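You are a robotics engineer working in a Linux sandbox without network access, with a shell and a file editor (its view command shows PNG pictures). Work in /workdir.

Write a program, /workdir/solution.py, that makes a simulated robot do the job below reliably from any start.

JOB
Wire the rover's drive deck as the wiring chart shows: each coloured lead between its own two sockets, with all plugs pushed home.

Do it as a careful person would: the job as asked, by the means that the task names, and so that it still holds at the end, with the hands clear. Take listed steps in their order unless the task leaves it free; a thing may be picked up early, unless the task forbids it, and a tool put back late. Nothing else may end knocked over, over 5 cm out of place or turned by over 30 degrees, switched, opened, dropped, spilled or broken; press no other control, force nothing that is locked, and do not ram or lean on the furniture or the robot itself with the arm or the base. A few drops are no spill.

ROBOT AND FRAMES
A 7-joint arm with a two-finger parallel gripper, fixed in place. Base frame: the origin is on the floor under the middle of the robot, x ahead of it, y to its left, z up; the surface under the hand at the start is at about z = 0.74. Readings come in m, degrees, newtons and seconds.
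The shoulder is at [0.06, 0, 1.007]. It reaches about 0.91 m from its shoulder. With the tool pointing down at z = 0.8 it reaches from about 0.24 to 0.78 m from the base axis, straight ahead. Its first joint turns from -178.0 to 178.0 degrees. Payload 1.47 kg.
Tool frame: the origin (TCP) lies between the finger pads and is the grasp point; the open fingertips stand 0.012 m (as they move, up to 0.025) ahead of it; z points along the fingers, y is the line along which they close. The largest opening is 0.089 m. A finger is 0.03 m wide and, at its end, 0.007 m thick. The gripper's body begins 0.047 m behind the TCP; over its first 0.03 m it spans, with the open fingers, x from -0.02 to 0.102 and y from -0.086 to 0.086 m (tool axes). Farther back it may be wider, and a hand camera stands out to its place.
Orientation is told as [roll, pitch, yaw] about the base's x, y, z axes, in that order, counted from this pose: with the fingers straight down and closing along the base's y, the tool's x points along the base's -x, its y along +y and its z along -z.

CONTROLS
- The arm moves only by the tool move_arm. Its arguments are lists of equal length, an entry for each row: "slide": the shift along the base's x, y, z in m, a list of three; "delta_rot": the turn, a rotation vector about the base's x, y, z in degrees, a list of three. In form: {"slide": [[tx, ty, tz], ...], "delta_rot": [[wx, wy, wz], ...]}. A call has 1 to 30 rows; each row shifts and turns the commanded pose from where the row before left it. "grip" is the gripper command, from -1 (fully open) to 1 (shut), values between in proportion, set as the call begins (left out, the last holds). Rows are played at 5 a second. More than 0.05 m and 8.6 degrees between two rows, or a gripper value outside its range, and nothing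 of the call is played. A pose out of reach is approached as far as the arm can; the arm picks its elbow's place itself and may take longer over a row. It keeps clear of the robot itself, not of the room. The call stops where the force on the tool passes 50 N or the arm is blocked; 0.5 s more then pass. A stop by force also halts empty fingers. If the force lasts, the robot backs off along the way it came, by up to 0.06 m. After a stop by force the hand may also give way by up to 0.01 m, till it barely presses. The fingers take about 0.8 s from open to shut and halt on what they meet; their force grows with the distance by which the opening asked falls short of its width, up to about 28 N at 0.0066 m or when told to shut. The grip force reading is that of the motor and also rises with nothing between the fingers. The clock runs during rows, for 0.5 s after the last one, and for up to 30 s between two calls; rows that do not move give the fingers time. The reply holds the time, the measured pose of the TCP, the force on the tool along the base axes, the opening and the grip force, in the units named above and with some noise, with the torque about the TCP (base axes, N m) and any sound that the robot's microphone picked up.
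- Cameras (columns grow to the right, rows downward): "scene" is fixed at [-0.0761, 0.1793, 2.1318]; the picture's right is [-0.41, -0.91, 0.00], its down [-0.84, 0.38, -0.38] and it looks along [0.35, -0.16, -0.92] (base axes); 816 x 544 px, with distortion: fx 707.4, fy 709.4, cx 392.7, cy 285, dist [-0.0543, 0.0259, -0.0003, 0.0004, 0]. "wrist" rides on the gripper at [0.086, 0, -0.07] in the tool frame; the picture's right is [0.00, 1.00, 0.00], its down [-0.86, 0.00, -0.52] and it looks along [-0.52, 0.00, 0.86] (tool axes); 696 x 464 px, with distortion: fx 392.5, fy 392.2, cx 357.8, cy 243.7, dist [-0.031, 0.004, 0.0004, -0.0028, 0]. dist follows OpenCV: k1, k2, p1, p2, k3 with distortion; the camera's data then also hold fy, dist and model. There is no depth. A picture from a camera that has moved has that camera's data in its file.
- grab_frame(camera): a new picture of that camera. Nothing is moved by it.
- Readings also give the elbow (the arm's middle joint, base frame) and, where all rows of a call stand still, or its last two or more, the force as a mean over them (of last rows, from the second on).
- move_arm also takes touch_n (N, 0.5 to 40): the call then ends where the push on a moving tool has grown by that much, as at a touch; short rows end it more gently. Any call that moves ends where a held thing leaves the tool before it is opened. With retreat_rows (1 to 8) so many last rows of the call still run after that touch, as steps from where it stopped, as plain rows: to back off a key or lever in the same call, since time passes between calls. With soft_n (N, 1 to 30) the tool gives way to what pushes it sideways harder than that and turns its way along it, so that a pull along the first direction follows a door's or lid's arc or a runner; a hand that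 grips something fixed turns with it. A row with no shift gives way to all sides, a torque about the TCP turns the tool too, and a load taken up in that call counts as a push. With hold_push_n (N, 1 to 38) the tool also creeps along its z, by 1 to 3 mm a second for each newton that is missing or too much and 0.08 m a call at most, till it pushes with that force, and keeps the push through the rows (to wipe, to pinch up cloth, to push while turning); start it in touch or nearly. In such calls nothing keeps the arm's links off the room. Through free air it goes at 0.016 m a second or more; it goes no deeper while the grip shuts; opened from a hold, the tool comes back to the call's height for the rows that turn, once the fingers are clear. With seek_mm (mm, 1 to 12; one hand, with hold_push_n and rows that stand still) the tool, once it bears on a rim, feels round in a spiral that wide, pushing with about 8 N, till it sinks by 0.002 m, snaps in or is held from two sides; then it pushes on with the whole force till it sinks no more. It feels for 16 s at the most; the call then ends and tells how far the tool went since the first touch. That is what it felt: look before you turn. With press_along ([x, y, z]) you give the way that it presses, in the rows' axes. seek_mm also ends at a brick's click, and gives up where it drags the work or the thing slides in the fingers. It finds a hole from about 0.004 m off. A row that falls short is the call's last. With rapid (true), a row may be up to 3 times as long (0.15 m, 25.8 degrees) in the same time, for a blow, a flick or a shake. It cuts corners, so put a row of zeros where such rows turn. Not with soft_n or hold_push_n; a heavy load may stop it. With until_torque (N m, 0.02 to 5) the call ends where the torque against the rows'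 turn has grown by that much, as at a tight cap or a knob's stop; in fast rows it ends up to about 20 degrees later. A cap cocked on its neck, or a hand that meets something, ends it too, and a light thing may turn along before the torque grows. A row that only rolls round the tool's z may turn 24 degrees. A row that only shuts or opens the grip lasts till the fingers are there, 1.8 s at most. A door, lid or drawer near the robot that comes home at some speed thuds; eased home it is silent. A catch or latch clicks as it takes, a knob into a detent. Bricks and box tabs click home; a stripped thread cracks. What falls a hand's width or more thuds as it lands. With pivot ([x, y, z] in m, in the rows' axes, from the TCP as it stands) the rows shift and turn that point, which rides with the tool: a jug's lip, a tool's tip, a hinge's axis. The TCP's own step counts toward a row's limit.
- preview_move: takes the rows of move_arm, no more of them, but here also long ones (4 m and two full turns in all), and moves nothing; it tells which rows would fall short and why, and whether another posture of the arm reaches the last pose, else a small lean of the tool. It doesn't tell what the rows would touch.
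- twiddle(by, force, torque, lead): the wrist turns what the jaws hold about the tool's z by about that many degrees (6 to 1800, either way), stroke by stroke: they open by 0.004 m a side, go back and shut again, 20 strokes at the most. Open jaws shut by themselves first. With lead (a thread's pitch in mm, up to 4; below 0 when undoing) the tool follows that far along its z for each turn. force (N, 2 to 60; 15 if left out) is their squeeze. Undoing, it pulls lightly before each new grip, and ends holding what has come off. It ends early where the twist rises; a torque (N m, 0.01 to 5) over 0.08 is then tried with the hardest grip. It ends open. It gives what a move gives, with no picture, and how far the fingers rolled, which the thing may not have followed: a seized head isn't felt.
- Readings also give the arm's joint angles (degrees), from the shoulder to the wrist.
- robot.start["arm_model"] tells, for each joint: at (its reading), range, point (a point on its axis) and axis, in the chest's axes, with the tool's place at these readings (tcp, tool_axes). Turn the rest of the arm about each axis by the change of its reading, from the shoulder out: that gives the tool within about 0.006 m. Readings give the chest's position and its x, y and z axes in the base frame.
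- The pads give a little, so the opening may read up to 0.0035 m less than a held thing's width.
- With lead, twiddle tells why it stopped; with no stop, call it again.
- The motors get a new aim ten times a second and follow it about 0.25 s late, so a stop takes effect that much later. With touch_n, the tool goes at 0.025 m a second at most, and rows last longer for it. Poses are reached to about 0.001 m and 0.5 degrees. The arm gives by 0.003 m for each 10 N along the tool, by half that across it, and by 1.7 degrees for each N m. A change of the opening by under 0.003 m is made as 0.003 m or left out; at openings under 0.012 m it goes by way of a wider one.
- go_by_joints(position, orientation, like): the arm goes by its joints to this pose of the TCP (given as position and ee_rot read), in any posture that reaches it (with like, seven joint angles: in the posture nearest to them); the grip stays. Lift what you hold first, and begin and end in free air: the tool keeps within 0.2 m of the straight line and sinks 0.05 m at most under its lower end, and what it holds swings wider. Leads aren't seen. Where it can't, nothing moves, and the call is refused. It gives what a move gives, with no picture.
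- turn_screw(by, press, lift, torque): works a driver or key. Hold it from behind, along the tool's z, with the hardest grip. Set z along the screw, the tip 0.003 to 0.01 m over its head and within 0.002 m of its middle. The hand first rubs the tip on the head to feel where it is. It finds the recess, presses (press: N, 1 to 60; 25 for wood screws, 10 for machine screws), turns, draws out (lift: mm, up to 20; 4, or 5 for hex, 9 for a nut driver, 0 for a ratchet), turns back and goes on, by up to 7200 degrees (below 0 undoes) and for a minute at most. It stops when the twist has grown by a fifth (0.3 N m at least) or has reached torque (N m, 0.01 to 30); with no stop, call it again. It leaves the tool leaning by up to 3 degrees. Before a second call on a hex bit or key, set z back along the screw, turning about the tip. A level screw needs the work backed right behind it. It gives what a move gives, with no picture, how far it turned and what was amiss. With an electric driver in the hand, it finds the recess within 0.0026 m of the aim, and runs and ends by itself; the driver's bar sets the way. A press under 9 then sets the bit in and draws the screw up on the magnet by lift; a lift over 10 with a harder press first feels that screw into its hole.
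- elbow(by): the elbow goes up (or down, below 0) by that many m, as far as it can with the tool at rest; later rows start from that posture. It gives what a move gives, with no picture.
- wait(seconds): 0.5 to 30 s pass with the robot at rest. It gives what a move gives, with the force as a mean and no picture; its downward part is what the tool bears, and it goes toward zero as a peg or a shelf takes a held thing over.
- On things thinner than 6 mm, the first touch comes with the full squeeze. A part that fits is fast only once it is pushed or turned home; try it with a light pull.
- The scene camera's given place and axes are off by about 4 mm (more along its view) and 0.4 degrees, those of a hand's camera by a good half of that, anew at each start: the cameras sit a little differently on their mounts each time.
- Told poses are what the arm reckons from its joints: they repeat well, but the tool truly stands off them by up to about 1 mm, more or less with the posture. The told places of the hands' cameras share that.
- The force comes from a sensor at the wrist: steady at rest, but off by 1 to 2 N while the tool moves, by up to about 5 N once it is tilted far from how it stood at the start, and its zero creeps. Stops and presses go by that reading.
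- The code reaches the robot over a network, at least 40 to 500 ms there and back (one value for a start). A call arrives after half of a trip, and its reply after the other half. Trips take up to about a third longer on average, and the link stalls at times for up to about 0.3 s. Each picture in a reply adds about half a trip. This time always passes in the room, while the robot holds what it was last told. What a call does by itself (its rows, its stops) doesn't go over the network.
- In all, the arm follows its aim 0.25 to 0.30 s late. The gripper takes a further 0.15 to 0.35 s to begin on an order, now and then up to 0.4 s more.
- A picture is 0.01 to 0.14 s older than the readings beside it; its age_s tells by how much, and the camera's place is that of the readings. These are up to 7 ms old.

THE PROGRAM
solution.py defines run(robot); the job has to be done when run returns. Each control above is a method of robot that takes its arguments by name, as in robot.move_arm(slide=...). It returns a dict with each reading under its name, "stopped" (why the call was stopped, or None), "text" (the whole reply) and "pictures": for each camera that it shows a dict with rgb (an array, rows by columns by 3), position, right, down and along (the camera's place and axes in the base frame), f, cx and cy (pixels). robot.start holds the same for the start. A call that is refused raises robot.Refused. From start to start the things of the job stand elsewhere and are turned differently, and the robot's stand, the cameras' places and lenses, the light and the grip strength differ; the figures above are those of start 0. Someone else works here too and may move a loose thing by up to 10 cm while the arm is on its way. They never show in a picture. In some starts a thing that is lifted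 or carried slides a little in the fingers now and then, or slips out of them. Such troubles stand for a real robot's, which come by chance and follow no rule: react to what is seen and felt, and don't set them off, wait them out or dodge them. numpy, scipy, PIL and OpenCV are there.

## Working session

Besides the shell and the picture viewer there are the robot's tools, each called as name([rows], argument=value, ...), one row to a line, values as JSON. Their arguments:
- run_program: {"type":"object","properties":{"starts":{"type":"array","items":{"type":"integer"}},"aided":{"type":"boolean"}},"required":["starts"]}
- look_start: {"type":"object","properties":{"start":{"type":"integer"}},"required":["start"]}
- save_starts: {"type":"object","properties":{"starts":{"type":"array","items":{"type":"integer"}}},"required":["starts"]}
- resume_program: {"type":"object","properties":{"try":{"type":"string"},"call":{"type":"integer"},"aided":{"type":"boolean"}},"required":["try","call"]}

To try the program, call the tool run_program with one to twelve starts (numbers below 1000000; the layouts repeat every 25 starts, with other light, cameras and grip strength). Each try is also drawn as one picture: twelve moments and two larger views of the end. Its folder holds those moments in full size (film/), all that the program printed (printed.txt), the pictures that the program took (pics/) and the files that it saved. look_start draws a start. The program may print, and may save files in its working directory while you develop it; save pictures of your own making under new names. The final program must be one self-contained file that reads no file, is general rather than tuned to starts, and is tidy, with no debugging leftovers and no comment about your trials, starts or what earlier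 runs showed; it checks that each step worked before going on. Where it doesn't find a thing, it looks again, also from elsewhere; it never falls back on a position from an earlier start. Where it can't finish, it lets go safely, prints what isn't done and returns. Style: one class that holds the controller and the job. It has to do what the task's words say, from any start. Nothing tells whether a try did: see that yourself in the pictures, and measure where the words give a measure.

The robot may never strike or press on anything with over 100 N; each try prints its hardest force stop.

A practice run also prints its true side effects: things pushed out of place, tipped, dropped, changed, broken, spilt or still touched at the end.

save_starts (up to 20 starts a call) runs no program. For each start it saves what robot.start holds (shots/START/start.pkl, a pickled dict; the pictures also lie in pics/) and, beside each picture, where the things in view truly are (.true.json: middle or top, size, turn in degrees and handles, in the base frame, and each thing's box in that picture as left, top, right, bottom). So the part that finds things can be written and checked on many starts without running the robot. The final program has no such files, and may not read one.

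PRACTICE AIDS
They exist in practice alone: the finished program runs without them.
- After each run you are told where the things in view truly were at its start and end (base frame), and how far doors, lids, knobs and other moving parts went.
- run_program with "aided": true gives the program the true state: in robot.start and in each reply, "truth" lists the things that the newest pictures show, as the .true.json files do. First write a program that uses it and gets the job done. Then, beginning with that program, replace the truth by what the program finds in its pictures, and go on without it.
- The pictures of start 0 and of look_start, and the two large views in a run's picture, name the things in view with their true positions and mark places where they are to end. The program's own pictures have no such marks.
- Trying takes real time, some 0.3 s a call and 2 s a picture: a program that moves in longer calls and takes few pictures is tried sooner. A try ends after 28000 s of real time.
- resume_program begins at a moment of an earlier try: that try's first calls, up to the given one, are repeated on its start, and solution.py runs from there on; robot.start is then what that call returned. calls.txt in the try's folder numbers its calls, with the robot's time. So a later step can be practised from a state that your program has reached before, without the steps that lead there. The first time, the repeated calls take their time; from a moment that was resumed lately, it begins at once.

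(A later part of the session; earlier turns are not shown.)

```bash
cd /workdir && wc -l src/*.py && cat src/a_geo.py && cat src/c_arm.py
```

```text
  252 src/a_geo.py
  250 src/b_see.py
  307 src/c_arm.py
  495 src/d_job.py
  107 src/e_run.py
 1411 total
"""Wires the rover's drive deck after the chart that stands behind it.

The hand camera finds the deck, reads the chart and finds each plug. First one plug of each lead is taken off
the table, with the hand leaning back, and trailed to the hub, so that the other is left lying beside the deck;
then those go to their own sockets. A plug's pin is felt into the socket and pushed until it snaps. Where the
hand has no room to bring the pin upright, the plug is swivelled in the socket between the eased fingers.
"""
import contextlib
import itertools
from types import SimpleNamespace

import cv2
import numpy as np
from scipy.optimize import least_squares, linear_sum_assignment, minimize
from scipy.spatial.transform import Rotation

UP = np.array([0.0, 0.0, 1.0])
STILL = np.zeros(3)
TABLE = .74

# The deck, about the middle of the hub's top: x towards the chart, y towards the battery.
HUB = {'1': (.020, .0645), '2': (.020, .0175), '3': (.020, -.0295), '4': (.020, -.0765),
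       '5': (-.020, .0645), '6': (-.020, .0175), '7': (-.020, -.0295), '8': (-.020, -.0765)}
MOTORS = {'LR': (.088, .0985), 'LM': (.088, -.0115), 'LF': (.088, -.1215),
          'RR': (-.088, .0985), 'RM': (-.088, -.0115), 'RF': (-.088, -.1215)}
OUTER = {'BATTERY': (.010, .1555), 'RADIO': (.010, -.1545), **MOTORS}
SOCKETS = {**HUB, **OUTER}
DECK_HEIGHT = .0325
PLATE, BOLT = (.125, .195, .004), (.110, .180, .008)
# Its blocks: x from and to, y from and to, and the lead colours that a block may be taken for.
BLOCKS = [(-.039, .039, -.099, .099, ('green',)), (-.038, .038, .127, .183, ('orange', 'yellow')),
          (-.038, .038, -.183, -.127, ('blue',))]
BLOCKS += [(x - .016, x + .016, y - .014, y + .068, ()) for x, y in MOTORS.values()]

# Room that is left to the counter beyond the table's right edge: from which y outwards, and up to which height.
COUNTER = ((-.515, .095), (-.58, .3))
# The bearing in which the cord from a socket of the hub leaves room for those beside it.
FAN = {'1': 76, '2': 68, '3': -68, '4': -82, '5': 104, '6': 110, '7': -118, '8': -92}

# The chart: half its width, its length up the slope, its lean, its stand's depth, and how it draws the deck.
CHART = SimpleNamespace(half=.21, length=.30, lean=30.0, foot=.16, middle=.1675, squeeze=.84)

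# The leads: hue from and to, and the usual saturation, with the table taken as neutral.
COLOURS = {'red': (-7, 13, .66), 'orange': (15, 38, .66), 'yellow': (40, 72, .62), 'green': (100, 165, .48),
           'blue': (200, 242, .52), 'purple': (252, 305, .47), 'pink': (315, 352, .40), 'white': None}

# A plug, about the middle of its body and along its pin.
PINS = {colour: (.0275, .0015) if colour == 'pink' else (.024, .0025) for colour in COLOURS}  # its tip, its radius
BODY = np.array([np.multiply(side, np.array([.0095, .0055, .0055]) + .0025 * np.array(way) / np.linalg.norm(way))
                 for side in itertools.product((-1, 1), repeat=3)
                 for way in itertools.product((0, 1), repeat=3) if any(way)])
SLEEVE, STUB = (np.array([(x, r * np.cos(a), r * np.sin(a)) for x, r in ends for a in np.arange(8) * np.pi / 4])
                for ends in (((-.011, .0045), (-.022, .0031)), ((-.020, .0021), (-.029, .0021))))

BLEED = .6  # pixels by which a colour spreads past its edge

# The hand, in the tool frame.
LENS = np.array([.086, 0.0, -.070])
LENS_TILT = 31.0
FINGERTIP = .0245
HEEL = -.015
SHOULDER = np.array([.06, 0.0, 1.007])
# Balls that take up the fingers, then the rest of the hand and the wrist with a margin: x, y, z, radius.
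FINGER_BALLS = np.array([(x, side * y, z, r) for side in (-1, 1) for y, z, r in ((.016, .0205, .004), (.021, 0, .008))
                         for x in (-.015 + r, 0, .015 - r)])
HAND_BALLS = np.array([(x, side * y, z, r) for side in (-1, 1) for x, y, z, r in
                       ((0, .035, -.03, .022), (0, .04, -.06, .026), (.045, .015, -.068, .022),
                        (.086, .012, -.068, .022), (.086, .035, -.068, .022))]
                      + [(0, 0, z, .053) for z in (-.11, -.15, -.19, -.23, -.26)])
WRIST = SimpleNamespace(behind=.247, aside=.076, radius=.065, nearest=.21, farthest=.635, swing=168)
WIDEST, AJAR = .0889, .026
LEVER = (.0285, .010)  # where a plug swivels in eased fingers: behind its tip, and towards the camera
PROUD = .015  # how far the middle of a seated plug's body stands over its socket
HOVER, OVER_LEADS, OVER_ARCHES = .045, .125, .16  # heights over the deck
SPAN = .22  # how far from its socket a lead's free end comes to lie
SLANT = 4  # the lean with which a pin is set in, since the push tips the hand the other way
STEEPEST = 68  # the largest angle between pin and fingers with which a plug can be set in


def altered(record, **changes):
    return SimpleNamespace(**{**vars(record), **changes})


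def turn(vector):
    """The matrix of a rotation vector in degrees."""
    return Rotation.from_rotvec(vector, degrees=True).as_matrix()


def wrap(angle):
    return (angle + 180) % 360 - 180


def heading(angle):
    return np.array([np.cos(np.radians(angle)), np.sin(np.radians(angle)), 0.0])


def bearing(vector):
    return np.degrees(np.arctan2(vector[1], vector[0]))


def unit(vector):
    return vector / (np.linalg.norm(vector, axis=-1, keepdims=True) + 1e-12)


def ramp(value, low, high):
    return np.clip((value - low) / (high - low), 0, 1)


def tool_axes(yaw, tilt):
    """The tool frame with the camera's side towards yaw and the fingers swung that way by tilt."""
    return turn([0, 0, yaw]) @ turn([0, -tilt, 0]) @ np.diag([1.0, -1.0, -1.0])


def tool_angles(axes):
    """The yaw and tilt of a tool frame."""
    return np.degrees([np.arctan2(axes[0, 1], -axes[1, 1]), np.arctan2(axes[2, 0], -axes[2, 2])])


def in_tool(angle):
    """The way that lies by an angle from the tool's z towards its x."""
    return np.array([np.sin(np.radians(angle)), 0.0, np.cos(np.radians(angle))])


def grip_for(opening):
    return float(np.clip(1 - 2 * opening / WIDEST, -1, 1))


def raised(pose, height):
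    return (pose[0] + height * UP, *pose[1:])


def at_height(pose, z):
    return (np.array([*pose[0][:2], z]), *pose[1:])


def spare_reach(place, yaw, tilt):
    """How far a pose lies within what the arm and its last joint can reach; below zero outside it."""
    way = tool_axes(yaw, tilt)[:, 2]
    back = place - WRIST.behind * way - SHOULDER
    wrist = back - WRIST.aside * unit(back - (back @ way) * way)
    return min(WRIST.farthest - np.linalg.norm(wrist), np.linalg.norm(back[:2]) - WRIST.nearest,
               (WRIST.swing + 1 - abs(wrap(yaw - bearing(place - SHOULDER)))) / 100)


def drawn_in(place, yaw, tilt):
    """A pose shifted to or from the robot as far as it takes to be well within reach."""
    out = heading(bearing(place - SHOULDER))
    shifts = sorted(np.arange(-.3, .15, .01), key=abs)
    return place + out * next((s for s in shifts if spare_reach(place + s * out, yaw, tilt) > .009), 0), yaw, tilt


def hold_of(colour, middle, angle):
    """How a plug sits in the fingers: its tip in the tool frame, and its pin's angle from the tool's z."""
    return SimpleNamespace(colour=colour, tip=middle + PINS[colour][0] * in_tool(angle), angle=angle, tries=0)


def pivot_of(hold):
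    """The point, in the tool frame, about which a held plug swivels."""
    return hold.tip - LEVER[0] * in_tool(hold.angle) + LEVER[1] * in_tool(hold.angle + 90)


def travel_for(lean):
    """How far the fingers have to move on to bring a leaning plug upright on its tip."""
    return LEVER[0] * np.sin(np.radians(lean)) + LEVER[1] * (1 - np.cos(np.radians(lean)))


def swivelled(hold, by):
    """A hold after the plug has swivelled by an angle."""
    pivot = pivot_of(hold)
    return altered(hold, tip=pivot + turn([0, -by, 0]) @ (hold.tip - pivot), angle=hold.angle - by)


def box_distance(points, low, high):
    beyond = np.maximum(np.subtract(low, points), np.subtract(points, high))
    return np.linalg.norm(np.maximum(beyond, 0), axis=-1) + np.minimum(beyond.max(-1), 0)


def segment_distance(points, start, end):
    """The level distance of points from a line between two places."""
    offset, line = (points - start)[..., :2], (end - start)[:2]
    return np.linalg.norm(offset - np.clip(offset @ line / (line @ line), 0, 1)[..., None] * line, axis=-1)


def plug_axes(plug):
    """A plug's frame; a plug is x, y, z of its body, the pin's bearing, its dip and its roll."""
    return Rotation.from_euler('ZYX', plug[3:6].T, degrees=True).as_matrix()


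def corners(*spans):
    return np.array(list(itertools.product(*spans)))


def remounted(shot, mount):
    """The shot with its camera shifted (mm) and turned (degrees) in its own axes."""
    return altered(shot, place=shot.place + shot.axes @ mount[:3] / 1000, axes=shot.axes @ turn(mount[3:]))


def project(shot, points):
    """Pixels of points; those far outside the view land far outside the picture."""
    local = (np.asarray(points) - shot.place) @ shot.axes
    depth = np.maximum(local[..., 2], 1e-3)
    x, y = np.clip(local[..., 0] / depth, -1.6, 1.6), np.clip(local[..., 1] / depth, -1.6, 1.6)
    k1, k2, p1, p2, k3 = shot.dist
    r = x * x + y * y
    gain = 1 + r * (k1 + r * (k2 + r * k3))
    lens = shot.lens
    return np.stack([lens[0, 0] * (x * gain + 2 * p1 * x * y + p2 * (r + 2 * x * x)) + lens[0, 2],
                     lens[1, 1] * (y * gain + 2 * p2 * x * y + p1 * (r + 2 * y * y)) + lens[1, 2]], -1)


def rays(shot, pixels):
    pixels = np.asarray(pixels, float)
    flat = cv2.undistortPoints(pixels.reshape(-1, 1, 2), shot.lens, shot.dist).reshape(pixels.shape)
    return unit(np.concatenate([flat, np.ones(flat.shape[:-1] + (1,))], -1) @ shot.axes.T)


def on_level(shot, pixels, z):
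    way = rays(shot, pixels)
    return shot.place + way * ((z - shot.place[2]) / np.minimum(way[..., 2], -1e-3))[..., None]


def sample(shot, image, points, outside=0):
    """The values of an image of this shot at a two-dimensional array of points in the room."""
    at = project(shot, points).astype(np.float32)
    return cv2.remap(image, at[..., 0], at[..., 1], cv2.INTER_LINEAR, borderValue=(outside,) * 3)


def level_grid(centre, half_x, half_y, step):
    x, y = np.meshgrid(np.arange(-half_x, half_x + step / 2, step), np.arange(-half_y, half_y + step / 2, step),
                       indexing='ij')
    return np.stack([x, y, 0 * x], -1) + centre


def ring_centre(shot, guess, reach):
    """The middle of the most round pattern within reach of a guessed socket, and how marked it is."""
    step, rim = .0004, .0095
    grid = level_grid(guess, reach + rim, reach + rim, step)
    if sample(shot, shot.clear, grid).min() < .99:
        return None, 0.0
    patch = np.sqrt(sample(shot, shot.rgb, grid))
    n = int(round(rim / step))
    radius = np.hypot(*np.mgrid[-n:n + 1, -n:n + 1])
    means = []
    for r in np.arange(4, n, 1.5):
        band = np.maximum(0, 1 - np.abs(radius - r) / 1.5).astype(np.float32)
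        means.append(cv2.filter2D(patch, -1, band / band.sum())[n:-n, n:-n])
    score = (np.diff(means, axis=0) ** 2).sum((0, 3))
    i, j = np.unravel_index(score.argmax(), score.shape)
    if not (0 < i < score.shape[0] - 1 and 0 < j < score.shape[1] - 1):
        return None, 0.0
    shift = [(a - c) / (2 * (a - 2 * b + c)) for a, b, c in (score[i - 1:i + 2, j], score[i, j - 1:j + 2])]
    return grid[i + n, j + n] + step * np.array(shift + [0]), float(score[i, j])


class Wiring:
    """The controller and the job.

    A pose is the place of the TCP, its yaw and its tilt. A step that does not work raises a RuntimeError.
    """

    def __init__(self, robot):
        self.robot = robot
        self.setbacks = (RuntimeError, robot.Refused)
        self.heard = {'snap': 0, 'pop': 0}
        self.note(robot.start)
        self.mount = np.zeros(6)  # how the hand camera sits off its told place
        self.white = None  # the table's colour
        self.deck, self.skew, self.found_deck = (TABLE + DECK_HEIGHT) * UP, 0.0, False
        self.chart = None  # the chart's pose
        self.plan = {}  # each lead's two sockets
        self.order = []  # the order in which the leads are taken off the table
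        self.views = {}  # the last picture of the table on either side of the deck
        self.expected = {}  # the side on which a lead's loose plugs are looked for first
        self.laid = {}  # where a lead's free end was left
        self.held = None  # how the plug in the fingers sits
        self.seated = {}  # the colour of the plug in each filled socket
        self.seats = {}  # the yaw with which that plug can be gripped again
        self.pops = 0  # how many of the plugs that were heard to come out are accounted for
        self.tried = {name: [] for name in SOCKETS}  # the ways in which each socket has been approached
        self.missed = []  # the places of plugs that could not be taken
        self.misses = dict.fromkeys(COLOURS, 0)  # how often in a row that has happened to each lead
        self.troubles = {colour: [] for colour in COLOURS}

    # Moving

    def listen(self, reply):
        for sound in self.heard:
            self.heard[sound] += any(line.startswith('heard') and sound in line for line in reply['text'].splitlines())
        return reply

    def note(self, reply):
        self.state = self.listen(reply)
        self.tcp = np.array(reply['position'])
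        self.axes = Rotation.from_euler('xyz', reply['ee_rot'], degrees=True).as_matrix() @ tool_axes(180, 0)
        self.force = np.array(reply['force'])

    @property
    def pose(self):
        return (self.tcp, *tool_angles(self.axes))

    @property
    def tip(self):
        return self.tcp + self.axes @ self.held.tip

    @property
    def clicks(self):
        """How many more plugs were heard to go in than to come out."""
        return self.heard['snap'] - self.heard['pop']

    def play(self, slides, turns=None, **options):
        """Plays rows, and tells whether they ran to their end."""
        slides = np.array(slides, float)
        turns = 0 * slides if turns is None else np.array(turns, float)
        for first in range(0, len(slides), 30):
            self.note(self.robot.move_arm(slide=slides[first:first + 30].tolist(),
                                          delta_rot=turns[first:first + 30].tolist(), **options))
            if self.held and self.state['opening'] < .011:
                self.held = None
                raise RuntimeError('the plug slipped out of the fingers')
            if self.state['stopped']:
                return False
        return True

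    def spread(self, opening):
        self.play([STILL], grip=grip_for(opening))

    def path(self, goals, step=.045, angle=8.0):
        """Close poses from here through the goals; the yaw goes the way round that the last joint allows."""
        place, yaw, tilt = self.pose
        wound = bearing(place - SHOULDER) - self.state['joint angles'][6]
        if abs(wrap(yaw - bearing(place - SHOULDER))) < 150:
            wound = bearing(place - SHOULDER)
        poses = [np.array([*place, wound + wrap(yaw - wound), tilt])]
        for place, yaw, tilt in goals:
            ahead = bearing(place - SHOULDER)
            start, last = poses[-1], poses[-1][3] + wrap(yaw - poses[-1][3])
            change = np.array([*place, last if abs(last - ahead) < 185 else ahead + wrap(yaw - ahead), tilt]) - start
            count = int(np.ceil(max(np.linalg.norm(change[:3]) / step, np.hypot(*change[3:]) / angle, 1)))
            poses += [start + change * (i + 1) / count for i in range(count)]
        return [(pose[:3], pose[3], pose[4]) for pose in poses[1:]]

    def rows(self, poses):
        frames = [self.axes] + [tool_axes(yaw, tilt) for _, yaw, tilt in poses]
        turns = [Rotation.from_matrix(new @ old.T).as_rotvec(degrees=True) for old, new in zip(frames, frames[1:])]
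        return np.diff([self.tcp] + [pose[0] for pose in poses], axis=0), np.array(turns)

    def passable(self, goals, skip=None):
        """Whether the arm can take the hand through some poses, without its meeting anything fixed."""
        if any(spare_reach(*pose) < 0 for pose in goals):
            return False
        if any(self.clearance(*pose, skip) < 0 for pose in self.path(goals, .06, 15)[1:]):
            return False
        ways = (self.path(goals, .15 * coarse, 20 * coarse) for coarse in (1, 1.5, 2, 4))
        slides, turns = self.rows(next(poses for poses in ways if len(poses) <= 30))
        try:
            reply = self.listen(self.robot.preview_move(slide=slides.tolist(), delta_rot=turns.tolist()))
        except self.robot.Refused:
            return False
        return 'fall short' not in reply['text']

    def move(self, *goals, step=.045, **options):
        """Goes through some poses, and tells how far it ended from the last."""
        slides, turns = self.rows(self.path(goals, step))
        parts = (np.linalg.norm(turns, axis=1) // 8.5).astype(int) + 1
        slides, turns = (np.repeat(rows / parts[:, None], parts, axis=0) for rows in (slides, turns))
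        self.play([*slides, STILL], [*turns, STILL], **options)
        return np.linalg.norm(self.tcp - goals[-1][0])

    def fly(self, *goals, **options):
        if self.move(*goals, **options) > .012:
            self.play([STILL] * 8, soft_n=3)
            raise RuntimeError('the hand did not get where it was going')

    def disentangle(self):
        """Takes the hand gently up, with empty fingers swung out from under the cord; if one catches, otherwise."""
        start = place, yaw, tilt = self.pose
        ways = [(.07, 0, 10), (0, 0, tilt), (-.05, 0, tilt), (.05, .06, 10), (.05, -.06, 10), (.12, 0, 30)]
        for ahead, aside, lean in ways[bool(self.held):]:
            shift, lean = ahead * heading(yaw) + aside * heading(yaw + 90), max(lean, tilt)
            goals = [drawn_in(place + .7 * shift + .04 * UP, yaw, (tilt + lean) / 2),
                     drawn_in(*at_height((place + shift, yaw, lean), self.deck[2] + OVER_ARCHES))]
            if min(self.clearance(*pose) for pose in goals) > 0:
                self.move(*goals, touch_n=4)
                if not self.state['stopped']:
                    return
                self.move(start, touch_n=8)
        self.move(drawn_in(*at_height(start, self.deck[2] + .24)), touch_n=40)
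        if self.state['stopped']:
            self.move(start, step=.01)
            raise RuntimeError('a cord has caught on the hand')

    def rise(self):
        """Takes the hand straight up, and then as near the robot as it takes to get high over everything."""
        if self.arches() and self.tcp[2] < self.deck[2] + OVER_ARCHES - .01 and self.beside_plate(self.tcp) < .05:
            self.disentangle()
        place, yaw, tilt = self.pose
        if place[2] < self.deck[2] + .2:
            self.move(drawn_in(*at_height(self.pose, max(place[2], self.deck[2] + .14))),
                      drawn_in(*at_height((place, yaw, np.clip(tilt, -15, 30)), self.deck[2] + .24)))

    def route(self, goal, *then, skip=None):
        """A clear way over the deck and its leads to a pose, such that the poses after it are in reach, or None."""
        place, yaw, tilt = self.pose
        most = 20 if abs(self.path([goal])[-1][1] - self.path([self.pose])[0][1]) > 60 else 90
        heights = self.deck[2] + np.array([.18, .25, .32])
        for height in heights:
            goals = [drawn_in(*at_height((place, yaw, min(tilt, most)), np.clip(place[2], height, heights[-1]))),
                     drawn_in(*at_height((*goal[:2], min(goal[2], most)), max(height, goal[0][2]))), goal]
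            if self.passable(goals + list(then), skip):
                return goals
        return None

    def unwind(self, pose):
        """Takes the empty hand to a high pose, with the arm in its plain posture."""
        place, yaw, tilt = pose
        self.rise()
        ahead = bearing(place - SHOULDER)
        angles = Rotation.from_matrix(tool_axes(yaw, tilt) @ tool_axes(180, 0).T).as_euler('xyz', degrees=True)
        try:
            self.note(self.robot.go_by_joints(position=place.tolist(), orientation=angles.tolist(),
                                              like=[ahead, 0, 0, 105, 0, 75, wrap(ahead - yaw)]))
        except self.robot.Refused:
            self.move(pose)

    # The room

    @property
    def table(self):
        return self.deck[2] - DECK_HEIGHT

    def on_deck(self, points):
        return self.deck + np.asarray(points) @ turn([0, 0, self.skew]).T

    def socket(self, name):
        return self.on_deck((*SOCKETS[name], 0))

    def beside_plate(self, point):
        """How far a point lies outside the deck's outline."""
        return box_distance(((point - self.deck) @ turn([0, 0, self.skew]))[:2], np.negative(PLATE[:2]), PLATE[:2])

    def arches(self):
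        """The ends of the leads that are done."""
        return [list(map(self.socket, ends)) for colour, ends in self.plan.items() if not self.open_ends(colour)]

    def room(self, points, skip=None):
        """How far points are from the deck, the plugs in it, the counter and the chart."""
        local = (points - self.deck) @ turn([0, 0, self.skew])
        boxes = [((-PLATE[0], -PLATE[1], -1), (*PLATE[:2], PLATE[2] - DECK_HEIGHT))]
        boxes += [((x - .005, y - .005, -1), (x + .005, y + .005, BOLT[2] - DECK_HEIGHT))
                  for x, y in corners((-1, 1), (-1, 1)) * BOLT[:2]]
        boxes += [((x0, y0, -1), (x1, y1, 0)) for x0, x1, y0, y1, _ in BLOCKS]
        boxes += [((-1, -2, -1), (1, y, z)) for y, z in COUNTER]
        boxes += [((x - .009, y - .009, 0), (x + .009, y + .009, .042))
                  for x, y in (SOCKETS[name] for name in self.seated if name != skip)]
        low, high = np.array(boxes).transpose(1, 0, 2)
        distance = box_distance(local[:, None], low, high).min(1)
        if self.chart is not None:
            x, y, z = ((points - self.chart[:3]) @ turn([0, 0, self.chart[3]])).T
            lean = np.radians(CHART.lean)
            beyond = np.array([np.maximum(z * np.sin(lean) - x * np.cos(lean), x - CHART.foot),
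                               np.abs(y) - CHART.half, z - CHART.length * np.cos(lean)])
            distance = np.minimum(distance, np.linalg.norm(np.maximum(beyond, 0), axis=0) - .008)
        return distance

    def clearance(self, place, yaw, tilt, skip=None):
        """The least gap between the hand or wrist and the fixed things; the fingers may come to the table."""
        axes = tool_axes(yaw, tilt)
        aside = unit(np.cross(heading(bearing(place - SHOULDER) + 90), axes[:, 2]))
        balls = np.vstack([FINGER_BALLS, HAND_BALLS])
        centres = np.vstack([place + balls[:, :3] @ axes.T, place - WRIST.behind * axes[:, 2] + WRIST.aside * aside])
        radii = np.append(balls[:, 3], WRIST.radius)
        over_table = (centres[:, 2] - radii - self.table)[len(FINGER_BALLS):]
        return min((self.room(centres, skip) - radii).min(), over_table.min())

    # Looking

    def look(self):
        picture = self.listen(self.robot.grab_frame(camera='wrist'))['pictures']['wrist']
        left, _, right = np.linalg.svd(np.transpose([picture[name] for name in ('right', 'down', 'along')]))
        lens = np.array([[picture['f'], 0, picture['cx']], [0, picture['fy'], picture['cy']], [0, 0, 1.0]])
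        shot = SimpleNamespace(place=np.array(picture['position']), axes=left @ right, lens=lens, maps={},
                               dist=np.array(picture['dist'], float), rgb=picture['rgb'].astype(np.float32) / 255)
        shot = remounted(shot, self.mount)
        shot.clear = 1 - cover(shot, [self.tcp + solid @ self.axes.T for solid in finger_solids(self.state['opening'])])
        shot.range = (shot.place[2] - self.table) / max(-shot.axes[2, 2], .5)
        if not self.found_deck:
            self.white = table_white(shot)
        develop(shot, self.white)
        self.mask_mimics(shot)
        return shot

    def mask_mimics(self, shot):
        """Marks, for each colour, the known things that could be taken for a loose plug of it."""
        chart = []
        if self.chart is not None:
            across, along = corners((-CHART.half - .006, CHART.half + .006), (0, CHART.length + .005)).T
            face = chart_points(self.chart, across, along)
            chart = [np.vstack([face, face[::2] + CHART.foot * heading(self.chart[3])])]
        shot.mimics = {}
        for colour in COLOURS:
            blocks = [self.on_deck(corners((x0 - .002, x1 + .002), (y0 - .002, y1 + .002), (-.028, .001)))
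                      for x0, x1, y0, y1, like in BLOCKS if colour in like or colour == 'white']
            plugs = [self.socket(name) + corners((-.013, .013), (-.013, .013), (0, .05))
                     for name, own in self.seated.items() if own == colour]
            shot.mimics[colour] = cover(shot, chart + blocks + plugs)

    def viewpoint(self, target, distance, yaw, tilt, above=6):
        """The pose that shows a target from a distance, some degrees above the middle of the picture."""
        lens = target - distance * tool_axes(yaw, tilt + above) @ in_tool(-LENS_TILT)
        return lens - tool_axes(yaw, tilt) @ LENS, yaw, tilt

    def find_deck(self):
        """Finds the green hub from high up."""
        for x, y in ((.42, -.04), (.36, .12), (.36, -.2), (.5, -.04)):
            self.unwind((np.array([x, y, self.table + .34]), 0, 28))
            shot = self.look()
            grid = level_grid(np.array([x + .04, y, self.deck[2]]), .2, .3, .002)
            score = cv2.blur(sample(shot, likeness(shot, 'green'), grid), (99, 39), borderType=cv2.BORDER_CONSTANT)
            if score.max() > .4:
                self.deck, self.found_deck = grid[np.unravel_index(score.argmax(), score.shape)], True
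                return
        raise RuntimeError('the deck was not found')

    def read_chart(self):
        """Finds the chart and reads from its coloured dots which two sockets each lead has."""
        for across, distance in ((0, .46), (.08, .42), (-.08, .42), (0, .52)):
            self.fly(self.viewpoint(self.deck + (.24, across, .09), distance, 0, 50, above=8))
            shot = self.look()
            pose, match = find_chart(shot, np.array([self.deck[0] + .19, self.deck[1], self.table]))
            if match > .35:
                self.chart = pose
                inner, outer = read_dots(shot, pose, HUB), read_dots(shot, pose, OUTER)
                if inner and outer:
                    self.plan = {colour: (inner[colour], outer[colour]) for colour in COLOURS}
                    return
        raise RuntimeError('the chart could not be read')

    def gauge_deck(self):
        """Finds the deck's exact pose and how the camera sits on its mount, from the sockets seen from all round."""
        sightings = []
        for distance, yaw, tilt in ((.30, 50, 40), (.28, 100, 5), (.26, 0, 25), (.28, -100, 5), (.30, -50, 40)):
            self.fly(self.viewpoint(self.deck, distance, yaw, tilt))
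            shot = self.look()
            rings = [(place, ring_centre(shot, self.socket(name), .008)[0]) for name, place in SOCKETS.items()]
            rings = [((*place, 0), project(shot, ring)) for place, ring in rings if ring is not None]
            if rings:
                sightings.append((shot, *map(np.array, zip(*rings))))

        def misfit(trial):
            deck, axes = self.deck + trial[:3] / 1000, turn([0, 0, trial[3]])
            errors = [project(remounted(shot, trial[4:]), deck + places @ axes.T) - pixels
                      for shot, places, pixels in sightings]
            return np.concatenate([np.vstack(errors).ravel(), trial[4:7] / 10, trial[7:]])

        fit = least_squares(misfit, np.zeros(10), loss='cauchy', f_scale=.5) if sightings else None
        if fit is None or (np.abs(fit.fun) < 1).sum() < 50:
            raise RuntimeError('the sockets were not found')
        self.deck, self.skew, self.mount = self.deck + fit.x[:3] / 1000, fit.x[3], fit.x[4:]
        self.chart[2] = self.table
```

```bash
cd /workdir && cat src/d_job.py | head -420
```

```text
    def overview(self, side):
        """Looks over the table on the left (1) or right (-1) of the deck."""
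        self.unwind(drawn_in(*self.viewpoint(self.deck + (.04, side * .33, -.03), .52, side * 90, 18, above=13)))
        self.views[side] = self.look()
        return self.views[side]

    def side_of(self, point):
        return 1 if point[1] > self.deck[1] else -1

    def anchor(self, colour):
        """The socket in which a lead has one end, or None."""
        return next((name for name, own in self.seated.items() if own == colour), None)

    def free_ends(self, but):
        """Where the other leads that have one end plugged in were left with their other end."""
        return {colour: end for colour, end in self.laid.items() if colour != but and len(self.open_ends(colour)) == 1}

    def plugs_in(self, shot, colour, anywhere=False):
        """The loose plugs of a lead that a picture shows, the likeliest first, and how likely they are together."""
        anchor = self.anchor(colour)
        anywhere = anywhere or anchor
        centre = self.socket(anchor) if anchor else on_level(shot, (shot.lens[0, 2], 180), self.table)
        fits = [locate_plug([shot], colour, lump, self.table)
                for lump in lumps(shot, colour, centre, .29 if anchor else .34, self.table)
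                if bare(shot, level_grid(lump, .04, .04, .004)) > .55 or anywhere and self.room(lump[None])[0] < .03]
        fits = [(plug, mark / 2 if self.misses_at(plug) and not anchor else mark)
                for plug, mark in fits if mark > (.3 if anywhere else .5)]
        fits.sort(key=lambda fit: -fit[1])
        fits = next((pair for pair in itertools.combinations(fits, 2)
                     if not anchor and one_lead(shot, colour, pair[0][0], pair[1][0])), fits[:1])
        return [plug for plug, _ in fits], sum(mark for _, mark in fits)

    def find_plugs(self, colour):
        """The loose plugs of a lead, and the picture that shows them."""
        first, anchor = self.expected.get(colour, 1), self.anchor(colour)
        finds = []
        for side in (first, -first):
            shot = self.overview(side)
            finds.append((*self.plugs_in(shot, colour), shot))
            if finds[-1][1] > (.5 if anchor else 1.1):
                break
        for yaw in (first * 50, -first * 50, first * 130, -first * 130):
            if max(find[1] for find in finds) < .5:
                self.unwind(drawn_in(*self.viewpoint(self.deck + .12 * heading(yaw), .4, yaw, 25, above=10)))
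                shot = self.look()
                finds.append((*self.plugs_in(shot, colour, anywhere=True), shot))
        plugs, _, shot = max(finds, key=lambda find: find[1])
        if not plugs:
            raise RuntimeError('no loose plug was found')
        self.expected[colour] = self.side_of(plugs[0])
        return plugs, shot

    # Taking a plug

    def grasp(self, colour, plug, angle):
        """How to take a plug by the back half of its body, with its pin at an angle to the fingers."""
        pin, anchor, ahead = plug_axes(plug)[:, 0], self.anchor(colour), bearing(plug[:3] - SHOULDER)
        yaw = bearing(plug[:3] - self.socket(anchor)) if anchor and pin[2] < -.8 else bearing(pin)
        yaw = yaw if abs(pin @ heading(yaw + 90)) < .2 else bearing(pin)
        yaw = ahead + np.clip(wrap(yaw - ahead), 2 - WRIST.swing, WRIST.swing - 2)
        tilt = np.degrees(np.arctan2(pin @ heading(yaw), -pin[2])) - angle
        axes = tool_axes(yaw, tilt)
        sine, _, cosine = in_tool(angle)
        for below in np.arange(.007, .001, -.0005):
            along = min(below / cosine, -HEEL)
            middle = np.array([HEEL + along, 0, FINGERTIP - (below - along * cosine) / sine]) + .001 * in_tool(angle)
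            place = plug[:3] - axes @ middle
            ends = place + corners((HEEL, -HEEL), (-.016, .016), (FINGERTIP,)) @ axes.T
            if min(ends[:, 2].min() - self.table, self.room(ends).min()) > .0008:
                break
        width = np.ptp(plug_solids(plug)[0] @ axes[:, 1])
        back = -axes @ in_tool(-38 if self.beside_plate(plug[:3]) > .015 else -np.clip(tilt, 0, 38))
        return SimpleNamespace(pose=(place, yaw, tilt), angle=angle, plug=plug, width=width, back=back,
                               before=(place + .07 * back, yaw, tilt))

    def misses_at(self, plug):
        return sum(np.linalg.norm(plug[:3] - place) < .02 for place in self.missed)

    def grasps(self, colour, plug):
        """The grasps that there is room for; first those that leave least to swivel, or steeper ones after a miss."""
        least = (0, 50, 62)[self.misses_at(plug) % 3]
        angles = sorted((30, 34, 24, 18, 44, 50, 56, 62, STEEPEST), key=lambda angle: angle < least) + [78, 89]
        return (grasp for grasp in (self.grasp(colour, plug, angle) for angle in angles)
                if -32 < grasp.pose[2] < 61 and min(self.clearance(*grasp.pose), spare_reach(*grasp.pose)) > 0)

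    def best_grasp(self, colour, plug):
        """The first grasp that the hand can get to, with the way to just before it, or None."""
        place, yaw, tilt = self.pose
        for grasp in self.grasps(colour, plug):
            grasp.off = max(np.linalg.norm(grasp.before[0] - place) / .17, abs(wrap(grasp.pose[1] - yaw)) / 35,
                            abs(grasp.pose[2] - tilt) / 40)
            near = grasp.off < (1 if self.beside_plate(plug[:3]) > .015 else .3)
            direct = near and self.passable([grasp.before, grasp.pose])
            grasp.way = [grasp.before] if direct else self.route(grasp.before, grasp.pose)
            if grasp.way:
                return grasp
        return None

    def crowding(self, shot, colour, plug):
        """How much of the room that the fingers need beside a plug is taken by other leads."""
        places = corners(np.arange(-.022, .013, .002), (-.019, -.016, -.013, -.01, .01, .013, .016, .019), (-.005,))
        points = (plug[:3] + places @ turn([0, 0, plug[3]]).T)[None]
        others = [sample(shot, likeness(shot, other), points) for other in COLOURS if other != colour]
        return np.max(others, axis=0).mean()

    def relocate(self, shots, colour, plug):
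        """A plug as the last pictures show it, even if it has moved, and whether both pictures agree on it."""
        best = fit_plug(shots, colour, plug, self.table)
        near = sorted(lumps(shots[-1], colour, plug, .13, self.table), key=lambda lump: np.linalg.norm(lump - plug[:3]))
        if best[1] < .8 and near:
            best = max(best, locate_plug(shots, colour, near[0], self.table), key=lambda fit: fit[1])
        if best[1] > .4:
            return best[0], True
        singly = [locate_plug(shots[-1:], colour, lump, self.table) for lump in near[:3]]
        best = max([best] + singly, key=lambda fit: fit[1])
        if best[1] < .35:
            raise RuntimeError('the plug is not where it was')
        return best[0], False

    def look_aside(self, colour, plug):
        """A near picture of a plug from beside the way that the hand will come, or None."""
        place, yaw, tilt = next(self.grasps(colour, plug), self.grasp(colour, plug, 60)).pose
        sides = [(place + .14 * UP + side * .12 * heading(yaw + 90), yaw, np.clip(tilt, 25, 42)) for side in (-1, 1)]
        for side in sorted(sides, key=lambda side: abs(np.linalg.norm((side[0] - self.deck)[:2]) - .38)):
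            goals = self.route(side if self.beside_plate(side[0]) > .01 else at_height(side, self.deck[2] + .18))
            if goals:
                self.fly(*goals, grip=grip_for(AJAR))
                return self.look()
        return None

    def comb(self, colour, grasp, shots):
        """If another lead's free end would be shut in between the fingers, pushes it aside; tells whether it did."""
        place, yaw, tilt = grasp.pose
        gap = corners(np.arange(-.016, .017, .002), np.arange(-.013, .014, .001), np.arange(-.01, .025, .002))
        gap, taken = gap @ tool_axes(yaw, tilt).T, np.zeros(len(gap), bool)
        for other, end in self.free_ends(colour).items():
            seen = [sample(shot, loose(shot, other), place + gap[None])[0] for shot in shots]
            taken |= (np.min(seen, axis=0) > .5) & (self.side_of(end) == self.side_of(place))
        if taken.sum() < 60:
            return False
        aside = heading(yaw + 90) * np.sign(gap[taken].mean(0) @ heading(yaw + 90))
        start = at_height((grasp.plug[:3] + .04 * heading(yaw) - .008 * aside, yaw, 8), self.table + FINGERTIP + .004)
        for stroke in (.048, .036):
            if self.passable([raised(start, .045), start, (start[0] + stroke * aside, yaw, 8)]):
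                self.spread(0)
                self.fly(raised(start, .045), raised(start, .025))
                self.move(start, touch_n=4)
                self.move((self.tcp + stroke * aside, yaw, 8), touch_n=8)
                self.move(raised(self.pose, .06))
                return True
        return False

    def close_in(self, colour, plug, shot):
        """Looks at a plug from aside and from over it, and returns its grasp with the hand just before it."""
        for attempt in range(4):
            aside = self.look_aside(colour, plug)
            if aside:
                plug, shot = self.relocate([shot, aside], colour, plug)[0], aside
            shots = [shot]
            for _ in range(3):
                grasp = self.best_grasp(colour, plug)
                if grasp is None:
                    raise RuntimeError('the plug is out of reach')
                if len(shots) > 1 and grasp.off < .3:
                    if attempt < 2 and self.anchor(colour) and self.comb(colour, grasp, shots):
                        break
                    return grasp
                self.fly(*grasp.way, grip=grip_for(max(AJAR, grasp.width + .009)))
                shots = [shot, self.look()]
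                plug, agreed = self.relocate(shots, colour, plug)
                if not agreed:
                    break
            shot = shots[-1]
        raise RuntimeError('the plug does not keep still')

    def pick_up(self, colour, grasp):
        """Closes the fingers on a plug and lifts it; if they can't get at it, they rake aside what is in their way."""
        place, yaw, tilt = grasp.pose
        self.fly(grasp.before, (place + .03 * grasp.back, yaw, tilt), grip=grip_for(max(AJAR, grasp.width + .009)))
        if self.move((place + .012 * grasp.back, yaw, tilt), grasp.pose, step=.025, touch_n=8) < .003:
            self.spread(0)
        if not .0135 < self.state['opening'] < (.0178 if grasp.width < .0175 else .0235):
            self.press(6, [STILL] * 10, grip=grip_for(WIDEST if self.beside_plate(grasp.plug[:3]) > 0 else AJAR + .006))
            self.move(raised(self.pose, .025), grasp.before)
            self.spread(AJAR)
            raise RuntimeError('the fingers did not close on the plug')
        self.held = hold_of(colour, (grasp.plug[:3] - self.tcp) @ self.axes * (1, 0, 1), grasp.angle)
        self.fly(raised(grasp.pose, .04))

    def take(self, colour):
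        """Finds the loose plugs of a lead and takes the handier one."""
        plugs, shot = self.find_plugs(colour)

        def cost(plug):
            grasp = self.best_grasp(colour, plug)
            return (200 * self.crowding(shot, colour, plug) + 40 * self.misses_at(plug)
                    + (grasp.angle + 2000 * grasp.width if grasp else 300))

        plug = min(plugs, key=cost) if len(plugs) > 1 else plugs[0]
        try:
            self.pick_up(colour, self.close_in(colour, plug, shot))
        except RuntimeError:
            self.missed.append(plug[:3])
            raise

    # Carrying it

    def carrying(self, point, yaw, tilt, hold=None):
        """The pose that has the tip of the held plug at a point."""
        return point - tool_axes(yaw, tilt) @ (hold or self.held).tip, yaw, tilt

    def pushing(self, name, yaw, tilt):
        """The hand's poses with the held plug at a socket's mouth, and with it home and the hand given way."""
        mouth, upright = self.socket(name), swivelled(self.held, self.held.angle + tilt - SLANT)
        seat = mouth - (PINS[self.held.colour][0] - PROUD) * UP
        return [self.carrying(mouth, yaw, tilt), self.carrying(seat, yaw, tilt - SLANT, upright)]

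    def entries(self, name, cord):
        """The hand's yaws and tilts for a socket, best first, with the cord to leave it towards a bearing."""
        mouth, options = self.socket(name), []
        now, trailing = self.path([self.pose])[0][1], not self.anchor(self.held.colour)
        for yaw in bearing(mouth - SHOULDER) + np.arange(-150, 151, 15):
            hand, twist = mouth + np.outer((.04, .08, .11, .14), heading(yaw)), abs(wrap(yaw + 180 - cord))
            cost = ((twist / 22) ** 2 + 25 * trailing * ramp(twist, 50, 80) + abs(yaw - now) / 40
                    + sum(8 * ramp(segment_distance(hand, *ends), .07, .02).sum() for ends in self.arches())
                    + sum(15 * ramp(abs(wrap(yaw - old.yaw)), 50, 10) for old in self.tried[name]))
            for lean in (SLANT, 14, 19, 24, 29, 34, 40, 46):
                tilt = lean - self.held.angle
                poses = self.pushing(name, yaw, tilt)
                if tilt > -36 and min(min(self.clearance(*pose), spare_reach(*pose)) for pose in poses) > 0:
                    cramped = 12 * ramp(spare_reach(*poses[1]), .06, 0)
                    options.append((cost + cramped + lean + 4 * (lean > SLANT), yaw, tilt))
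                    break
        return [option[1:] for option in sorted(options)]

    def lay_ways(self, name):
        """The bearings from a socket in which its lead's other end may be left on the table, best first."""
        mouth, colour = self.socket(name), self.held.colour
        middle, others = FAN.get(name, np.copysign(90, SOCKETS[name][1])), self.free_ends(colour).values()

        def cost(angle):
            way = heading(angle)
            end = (mouth + SPAN * way) * (1, 1, 0) + self.table * UP
            line = mouth + np.arange(.03, .19, .01)[:, None] * way + .035 * UP
            grasp = self.grasp(colour, np.array([*end[:2], self.table + .016, angle, 30, 0]), 30)
            return (20 * (1 - bare(self.views[self.side_of(end)], level_grid(end, .03, .03, .005), colour))
                    + 1000 * max(0, .032 - self.beside_plate(end))
                    + 1000 * max(0, .042 - self.room(end[None] + .02 * UP)[0])
                    + 1000 * max(0, .01 - min(self.clearance(*grasp.pose) + .009, spare_reach(*grasp.pose)))
                    + sum(30 * ramp(np.linalg.norm((end - other)[:2]), .055, .02) for other in others)
                    + sum(2 * ramp(segment_distance(line, *ends), .03, .01).sum() for ends in self.arches())
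                    + sum(14 * ramp(abs(wrap(angle - old.way)), 15, 3) for old in self.tried[name])
                    + abs(angle - self.skew - middle))

        return sorted(self.skew + np.sign(middle) * np.arange(52, 129, 4), key=cost)

    def hoisted(self, goal):
        """The poses that lift the whole lead clear of the deck and the other leads, and take it over a pose."""
        place, yaw, tilt = self.pose
        height = self.table + .40
        return [drawn_in(*at_height((place - .04 * heading(yaw) * (tilt > 10), yaw, np.clip(tilt, -10, 10)), height)),
                drawn_in(*at_height((*goal[:2], 0), height))]

    def leave_at(self, place):
        """Notes where the held lead's free end is to be looked for."""
        self.laid[self.held.colour], self.expected[self.held.colour] = place, self.side_of(place)

    def trail(self, name, way, yaw, tilt):
        """The poses that trail the held lead to a socket from a bearing, or None if the arm can't take them."""
        mouth, out = self.socket(name), heading(way)
        for start, lean in ((SPAN, 75), (.16, 70), (.16, 55)):
            lay = way + 180, lean - self.held.angle
            goals = [self.carrying(mouth + start * out + .17 * UP, *lay),
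                     self.carrying(mouth + .03 * out + OVER_LEADS * UP, *lay),
                     self.carrying(mouth + .09 * UP, *lay), self.carrying(mouth + HOVER * UP, yaw, tilt)]
            goals = self.hoisted(goals[0]) + goals
            if self.passable(goals + self.pushing(name, yaw, tilt)):
                return goals
        return None

    def bring_first(self, name):
        """Lifts the whole lead and trails it to a socket, so that its other end is left lying on the table."""
        for ways, yaws in ((2, 2), (10, 4)):
            for way in self.lay_ways(name)[:ways]:
                for yaw, tilt in self.entries(name, way)[:yaws]:
                    goals = self.trail(name, way, yaw, tilt)
                    if goals:
                        self.tried[name].append(SimpleNamespace(yaw=yaw, way=way))
                        self.leave_at(self.socket(name) + SPAN * heading(way))
                        return self.fly(*goals)
            self.unwind(self.hoisted(self.pose)[0])
        raise RuntimeError('the socket is out of reach')

    def slackened(self, anchor, swerve=0):
        """The pose that has the held plug over the other leads and near enough to its plugged-in end."""
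        _, yaw, tilt = self.pose
        out = (self.tip - self.socket(anchor)) * (1, 1, 0)
        point = self.socket(anchor) + min(.16, np.linalg.norm(out)) * unit(out) + OVER_LEADS * UP
        return drawn_in(*self.carrying(point, yaw + swerve, min(tilt, 10)))

    def bring_second(self, name, anchor):
        """Carries a plug whose other end is plugged in to its socket, keeping the cord slack."""
        mouth = self.socket(name)
        cord = bearing(self.socket(anchor) - mouth)
        for (yaw, tilt), swerve in itertools.product(self.entries(name, cord)[:14], (0, 40, -40)):
            goals = [self.slackened(anchor, swerve), self.carrying(mouth + OVER_LEADS * UP, yaw, tilt),
                     self.carrying(mouth + HOVER * UP, yaw, tilt)]
            if self.passable(goals + self.pushing(name, yaw, tilt)):
                self.tried[name].append(SimpleNamespace(yaw=yaw, way=cord))
                return self.fly(*goals)
        raise RuntimeError('the socket is out of reach')

    def put_back(self):
        """Lays the held plug down on the table beside the deck, so that it can be taken afresh."""
        anchor, tilt = self.anchor(self.held.colour), min(50, 75 - self.held.angle)
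        if anchor:
            spots = [(self.socket(anchor) + (SPAN + .015) * heading(way), way) for way in self.lay_ways(anchor)]
        else:
            spots = [(self.deck + (.13, side * y, 0), 0) for y in (.42, .37, .32, .27) for side in (1, -1)]
            spots.sort(key=lambda spot: -bare(self.views[self.side_of(spot[0])],
                                              level_grid(spot[0] - (.13, 0, DECK_HEIGHT), .16, .03, .005)))
        for spot, yaw in spots:
            down = self.carrying(np.array([*spot[:2], self.table + .003]), yaw, tilt)
            over = drawn_in(down[0] - (.08 if anchor else .18) * heading(yaw) + .17 * UP, yaw, min(tilt, 20))
            goals = ([self.slackened(anchor)] if anchor else self.hoisted(over)) + [over, raised(down, .03)]
            if self.clearance(*raised(down, .004)) > 0 and self.passable(goals):
                self.leave_at(spot)
                self.fly(*goals)
                self.move(down, touch_n=5)
                break
        self.let_go()

    def let_go(self):
        self.held = None
        self.spread(max(AJAR, self.state['opening'] + .006))
        self.move(raised(self.pose, .035), step=.02)
        self.rise()

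    # Setting it in

    def sight_socket(self, name):
        """A socket's mouth, moved onto the line of sight in which its ring shows."""
        shot, mouth = self.look(), self.socket(name)
        ring, _ = ring_centre(shot, mouth, .004)
        if ring is None:
            return mouth
        sight = unit(ring - shot.place)
        seen = shot.place + sight * ((mouth - shot.place) @ sight)
        return seen if np.linalg.norm(seen - mouth) < .0025 else mouth

    def press(self, force, slides, turns=None, **options):
        """Plays rows while pushing straight down with a force."""
        return self.play(slides, turns, hold_push_n=force, press_along=[0, 0, -1], **options)

    def ease(self):
        """Eases the fingers on the pressed-down plug; one held by its edges may roll flat and is gripped anew."""
        for _ in range(2):
            tip = self.tip
            if self.press(13, [STILL] * 5, grip=grip_for(self.state['opening'] - .003)):
                return
            self.spread(0)
            self.held.tip = (tip - self.tcp) @ self.axes * (1, 0, 1)
            self.press(13, [STILL] * 4)

    def swivel(self, lean, yaw, mouth):
        """With the pin's tip in the mouth, eases the fingers and moves them on till the plug stands upright."""
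        ahead = heading(yaw)
        self.press(13, [STILL] * 2 + [.001 * ahead] * 5)
        if self.tip[2] > mouth[2] - .001:
            self.press(13, [STILL] * 3, seek_mm=6)
        self.ease()
        pivot = pivot_of(self.held)
        goal = (self.tcp + self.axes @ pivot) @ ahead + travel_for(lean)
        for _ in range(3):
            left = goal - (self.tcp + self.axes @ pivot) @ ahead
            if left < .0012:
                break
            left += max(-.003, (7 + self.force @ ahead) / 2000)
            count = int(left / .002) + 1
            self.press(13, [ahead * left / count] * count + [STILL] * 2)
        left = goal - (self.tcp + self.axes @ pivot) @ ahead
        self.held = swivelled(self.held, lean - np.degrees(left / LEVER[0]))
        self.press(10, [STILL] * 5, grip=grip_for(0), soft_n=1)

    def rock_home(self, yaw, clicks):
        """Pushes hard with the plug leaning a little to one side and the other, until it snaps."""
        for lean in (2, SLANT, 10, -5):
            change = lean - self.held.angle - self.pose[2]
            if abs(change) > 4.5:
                count = int(abs(change) / 2.5) + 1
                self.press(14, [STILL] * count, [-heading(yaw + 90) * change / count] * count,
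                           pivot=(self.tip - self.tcp).tolist())
            if self.clicks <= clicks:
                self.press(35, [STILL] * 7, soft_n=1)
            if self.clicks > clicks:
                return

    def stir(self, mouth, yaw):
        """Draws the pin out and takes it round the mouth, to shove away a cord that lies under the plug."""
        self.press(2, [STILL] * 4, soft_n=1)
        self.fly(raised(self.pose, mouth[2] + .004 - self.tip[2]), step=.005)
        ring = [mouth + .002 * UP + min(.012, .004 + angle / 12000) * heading(yaw + angle)
                for angle in range(0, 451, 45)]
        self.move(*(self.carrying(point, yaw, SLANT - self.held.angle) for point in ring), touch_n=10)

    def wrench(self):
        """The mean force and moment on the tool at rest."""
        readings = []
        for _ in range(3):
            self.note(self.robot.wait(seconds=.5))
            readings.append([*self.force, *self.state['moment']])
        return np.mean(readings, axis=0)

    def feel_tip(self, level):
        """With the pin pressed on a block's top, tells from force and moment how the plug sits in the fingers."""
        pressed, axes, depth = self.wrench(), self.axes, level - self.tcp[2]
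        self.move(raised(self.pose, .018))
        fx, fy, fz, mx, my, _ = pressed - self.wrench()
        tip = np.array([(depth * fx - my) / max(fz, 1), (mx + depth * fy) / max(fz, 1), depth]) @ axes
```

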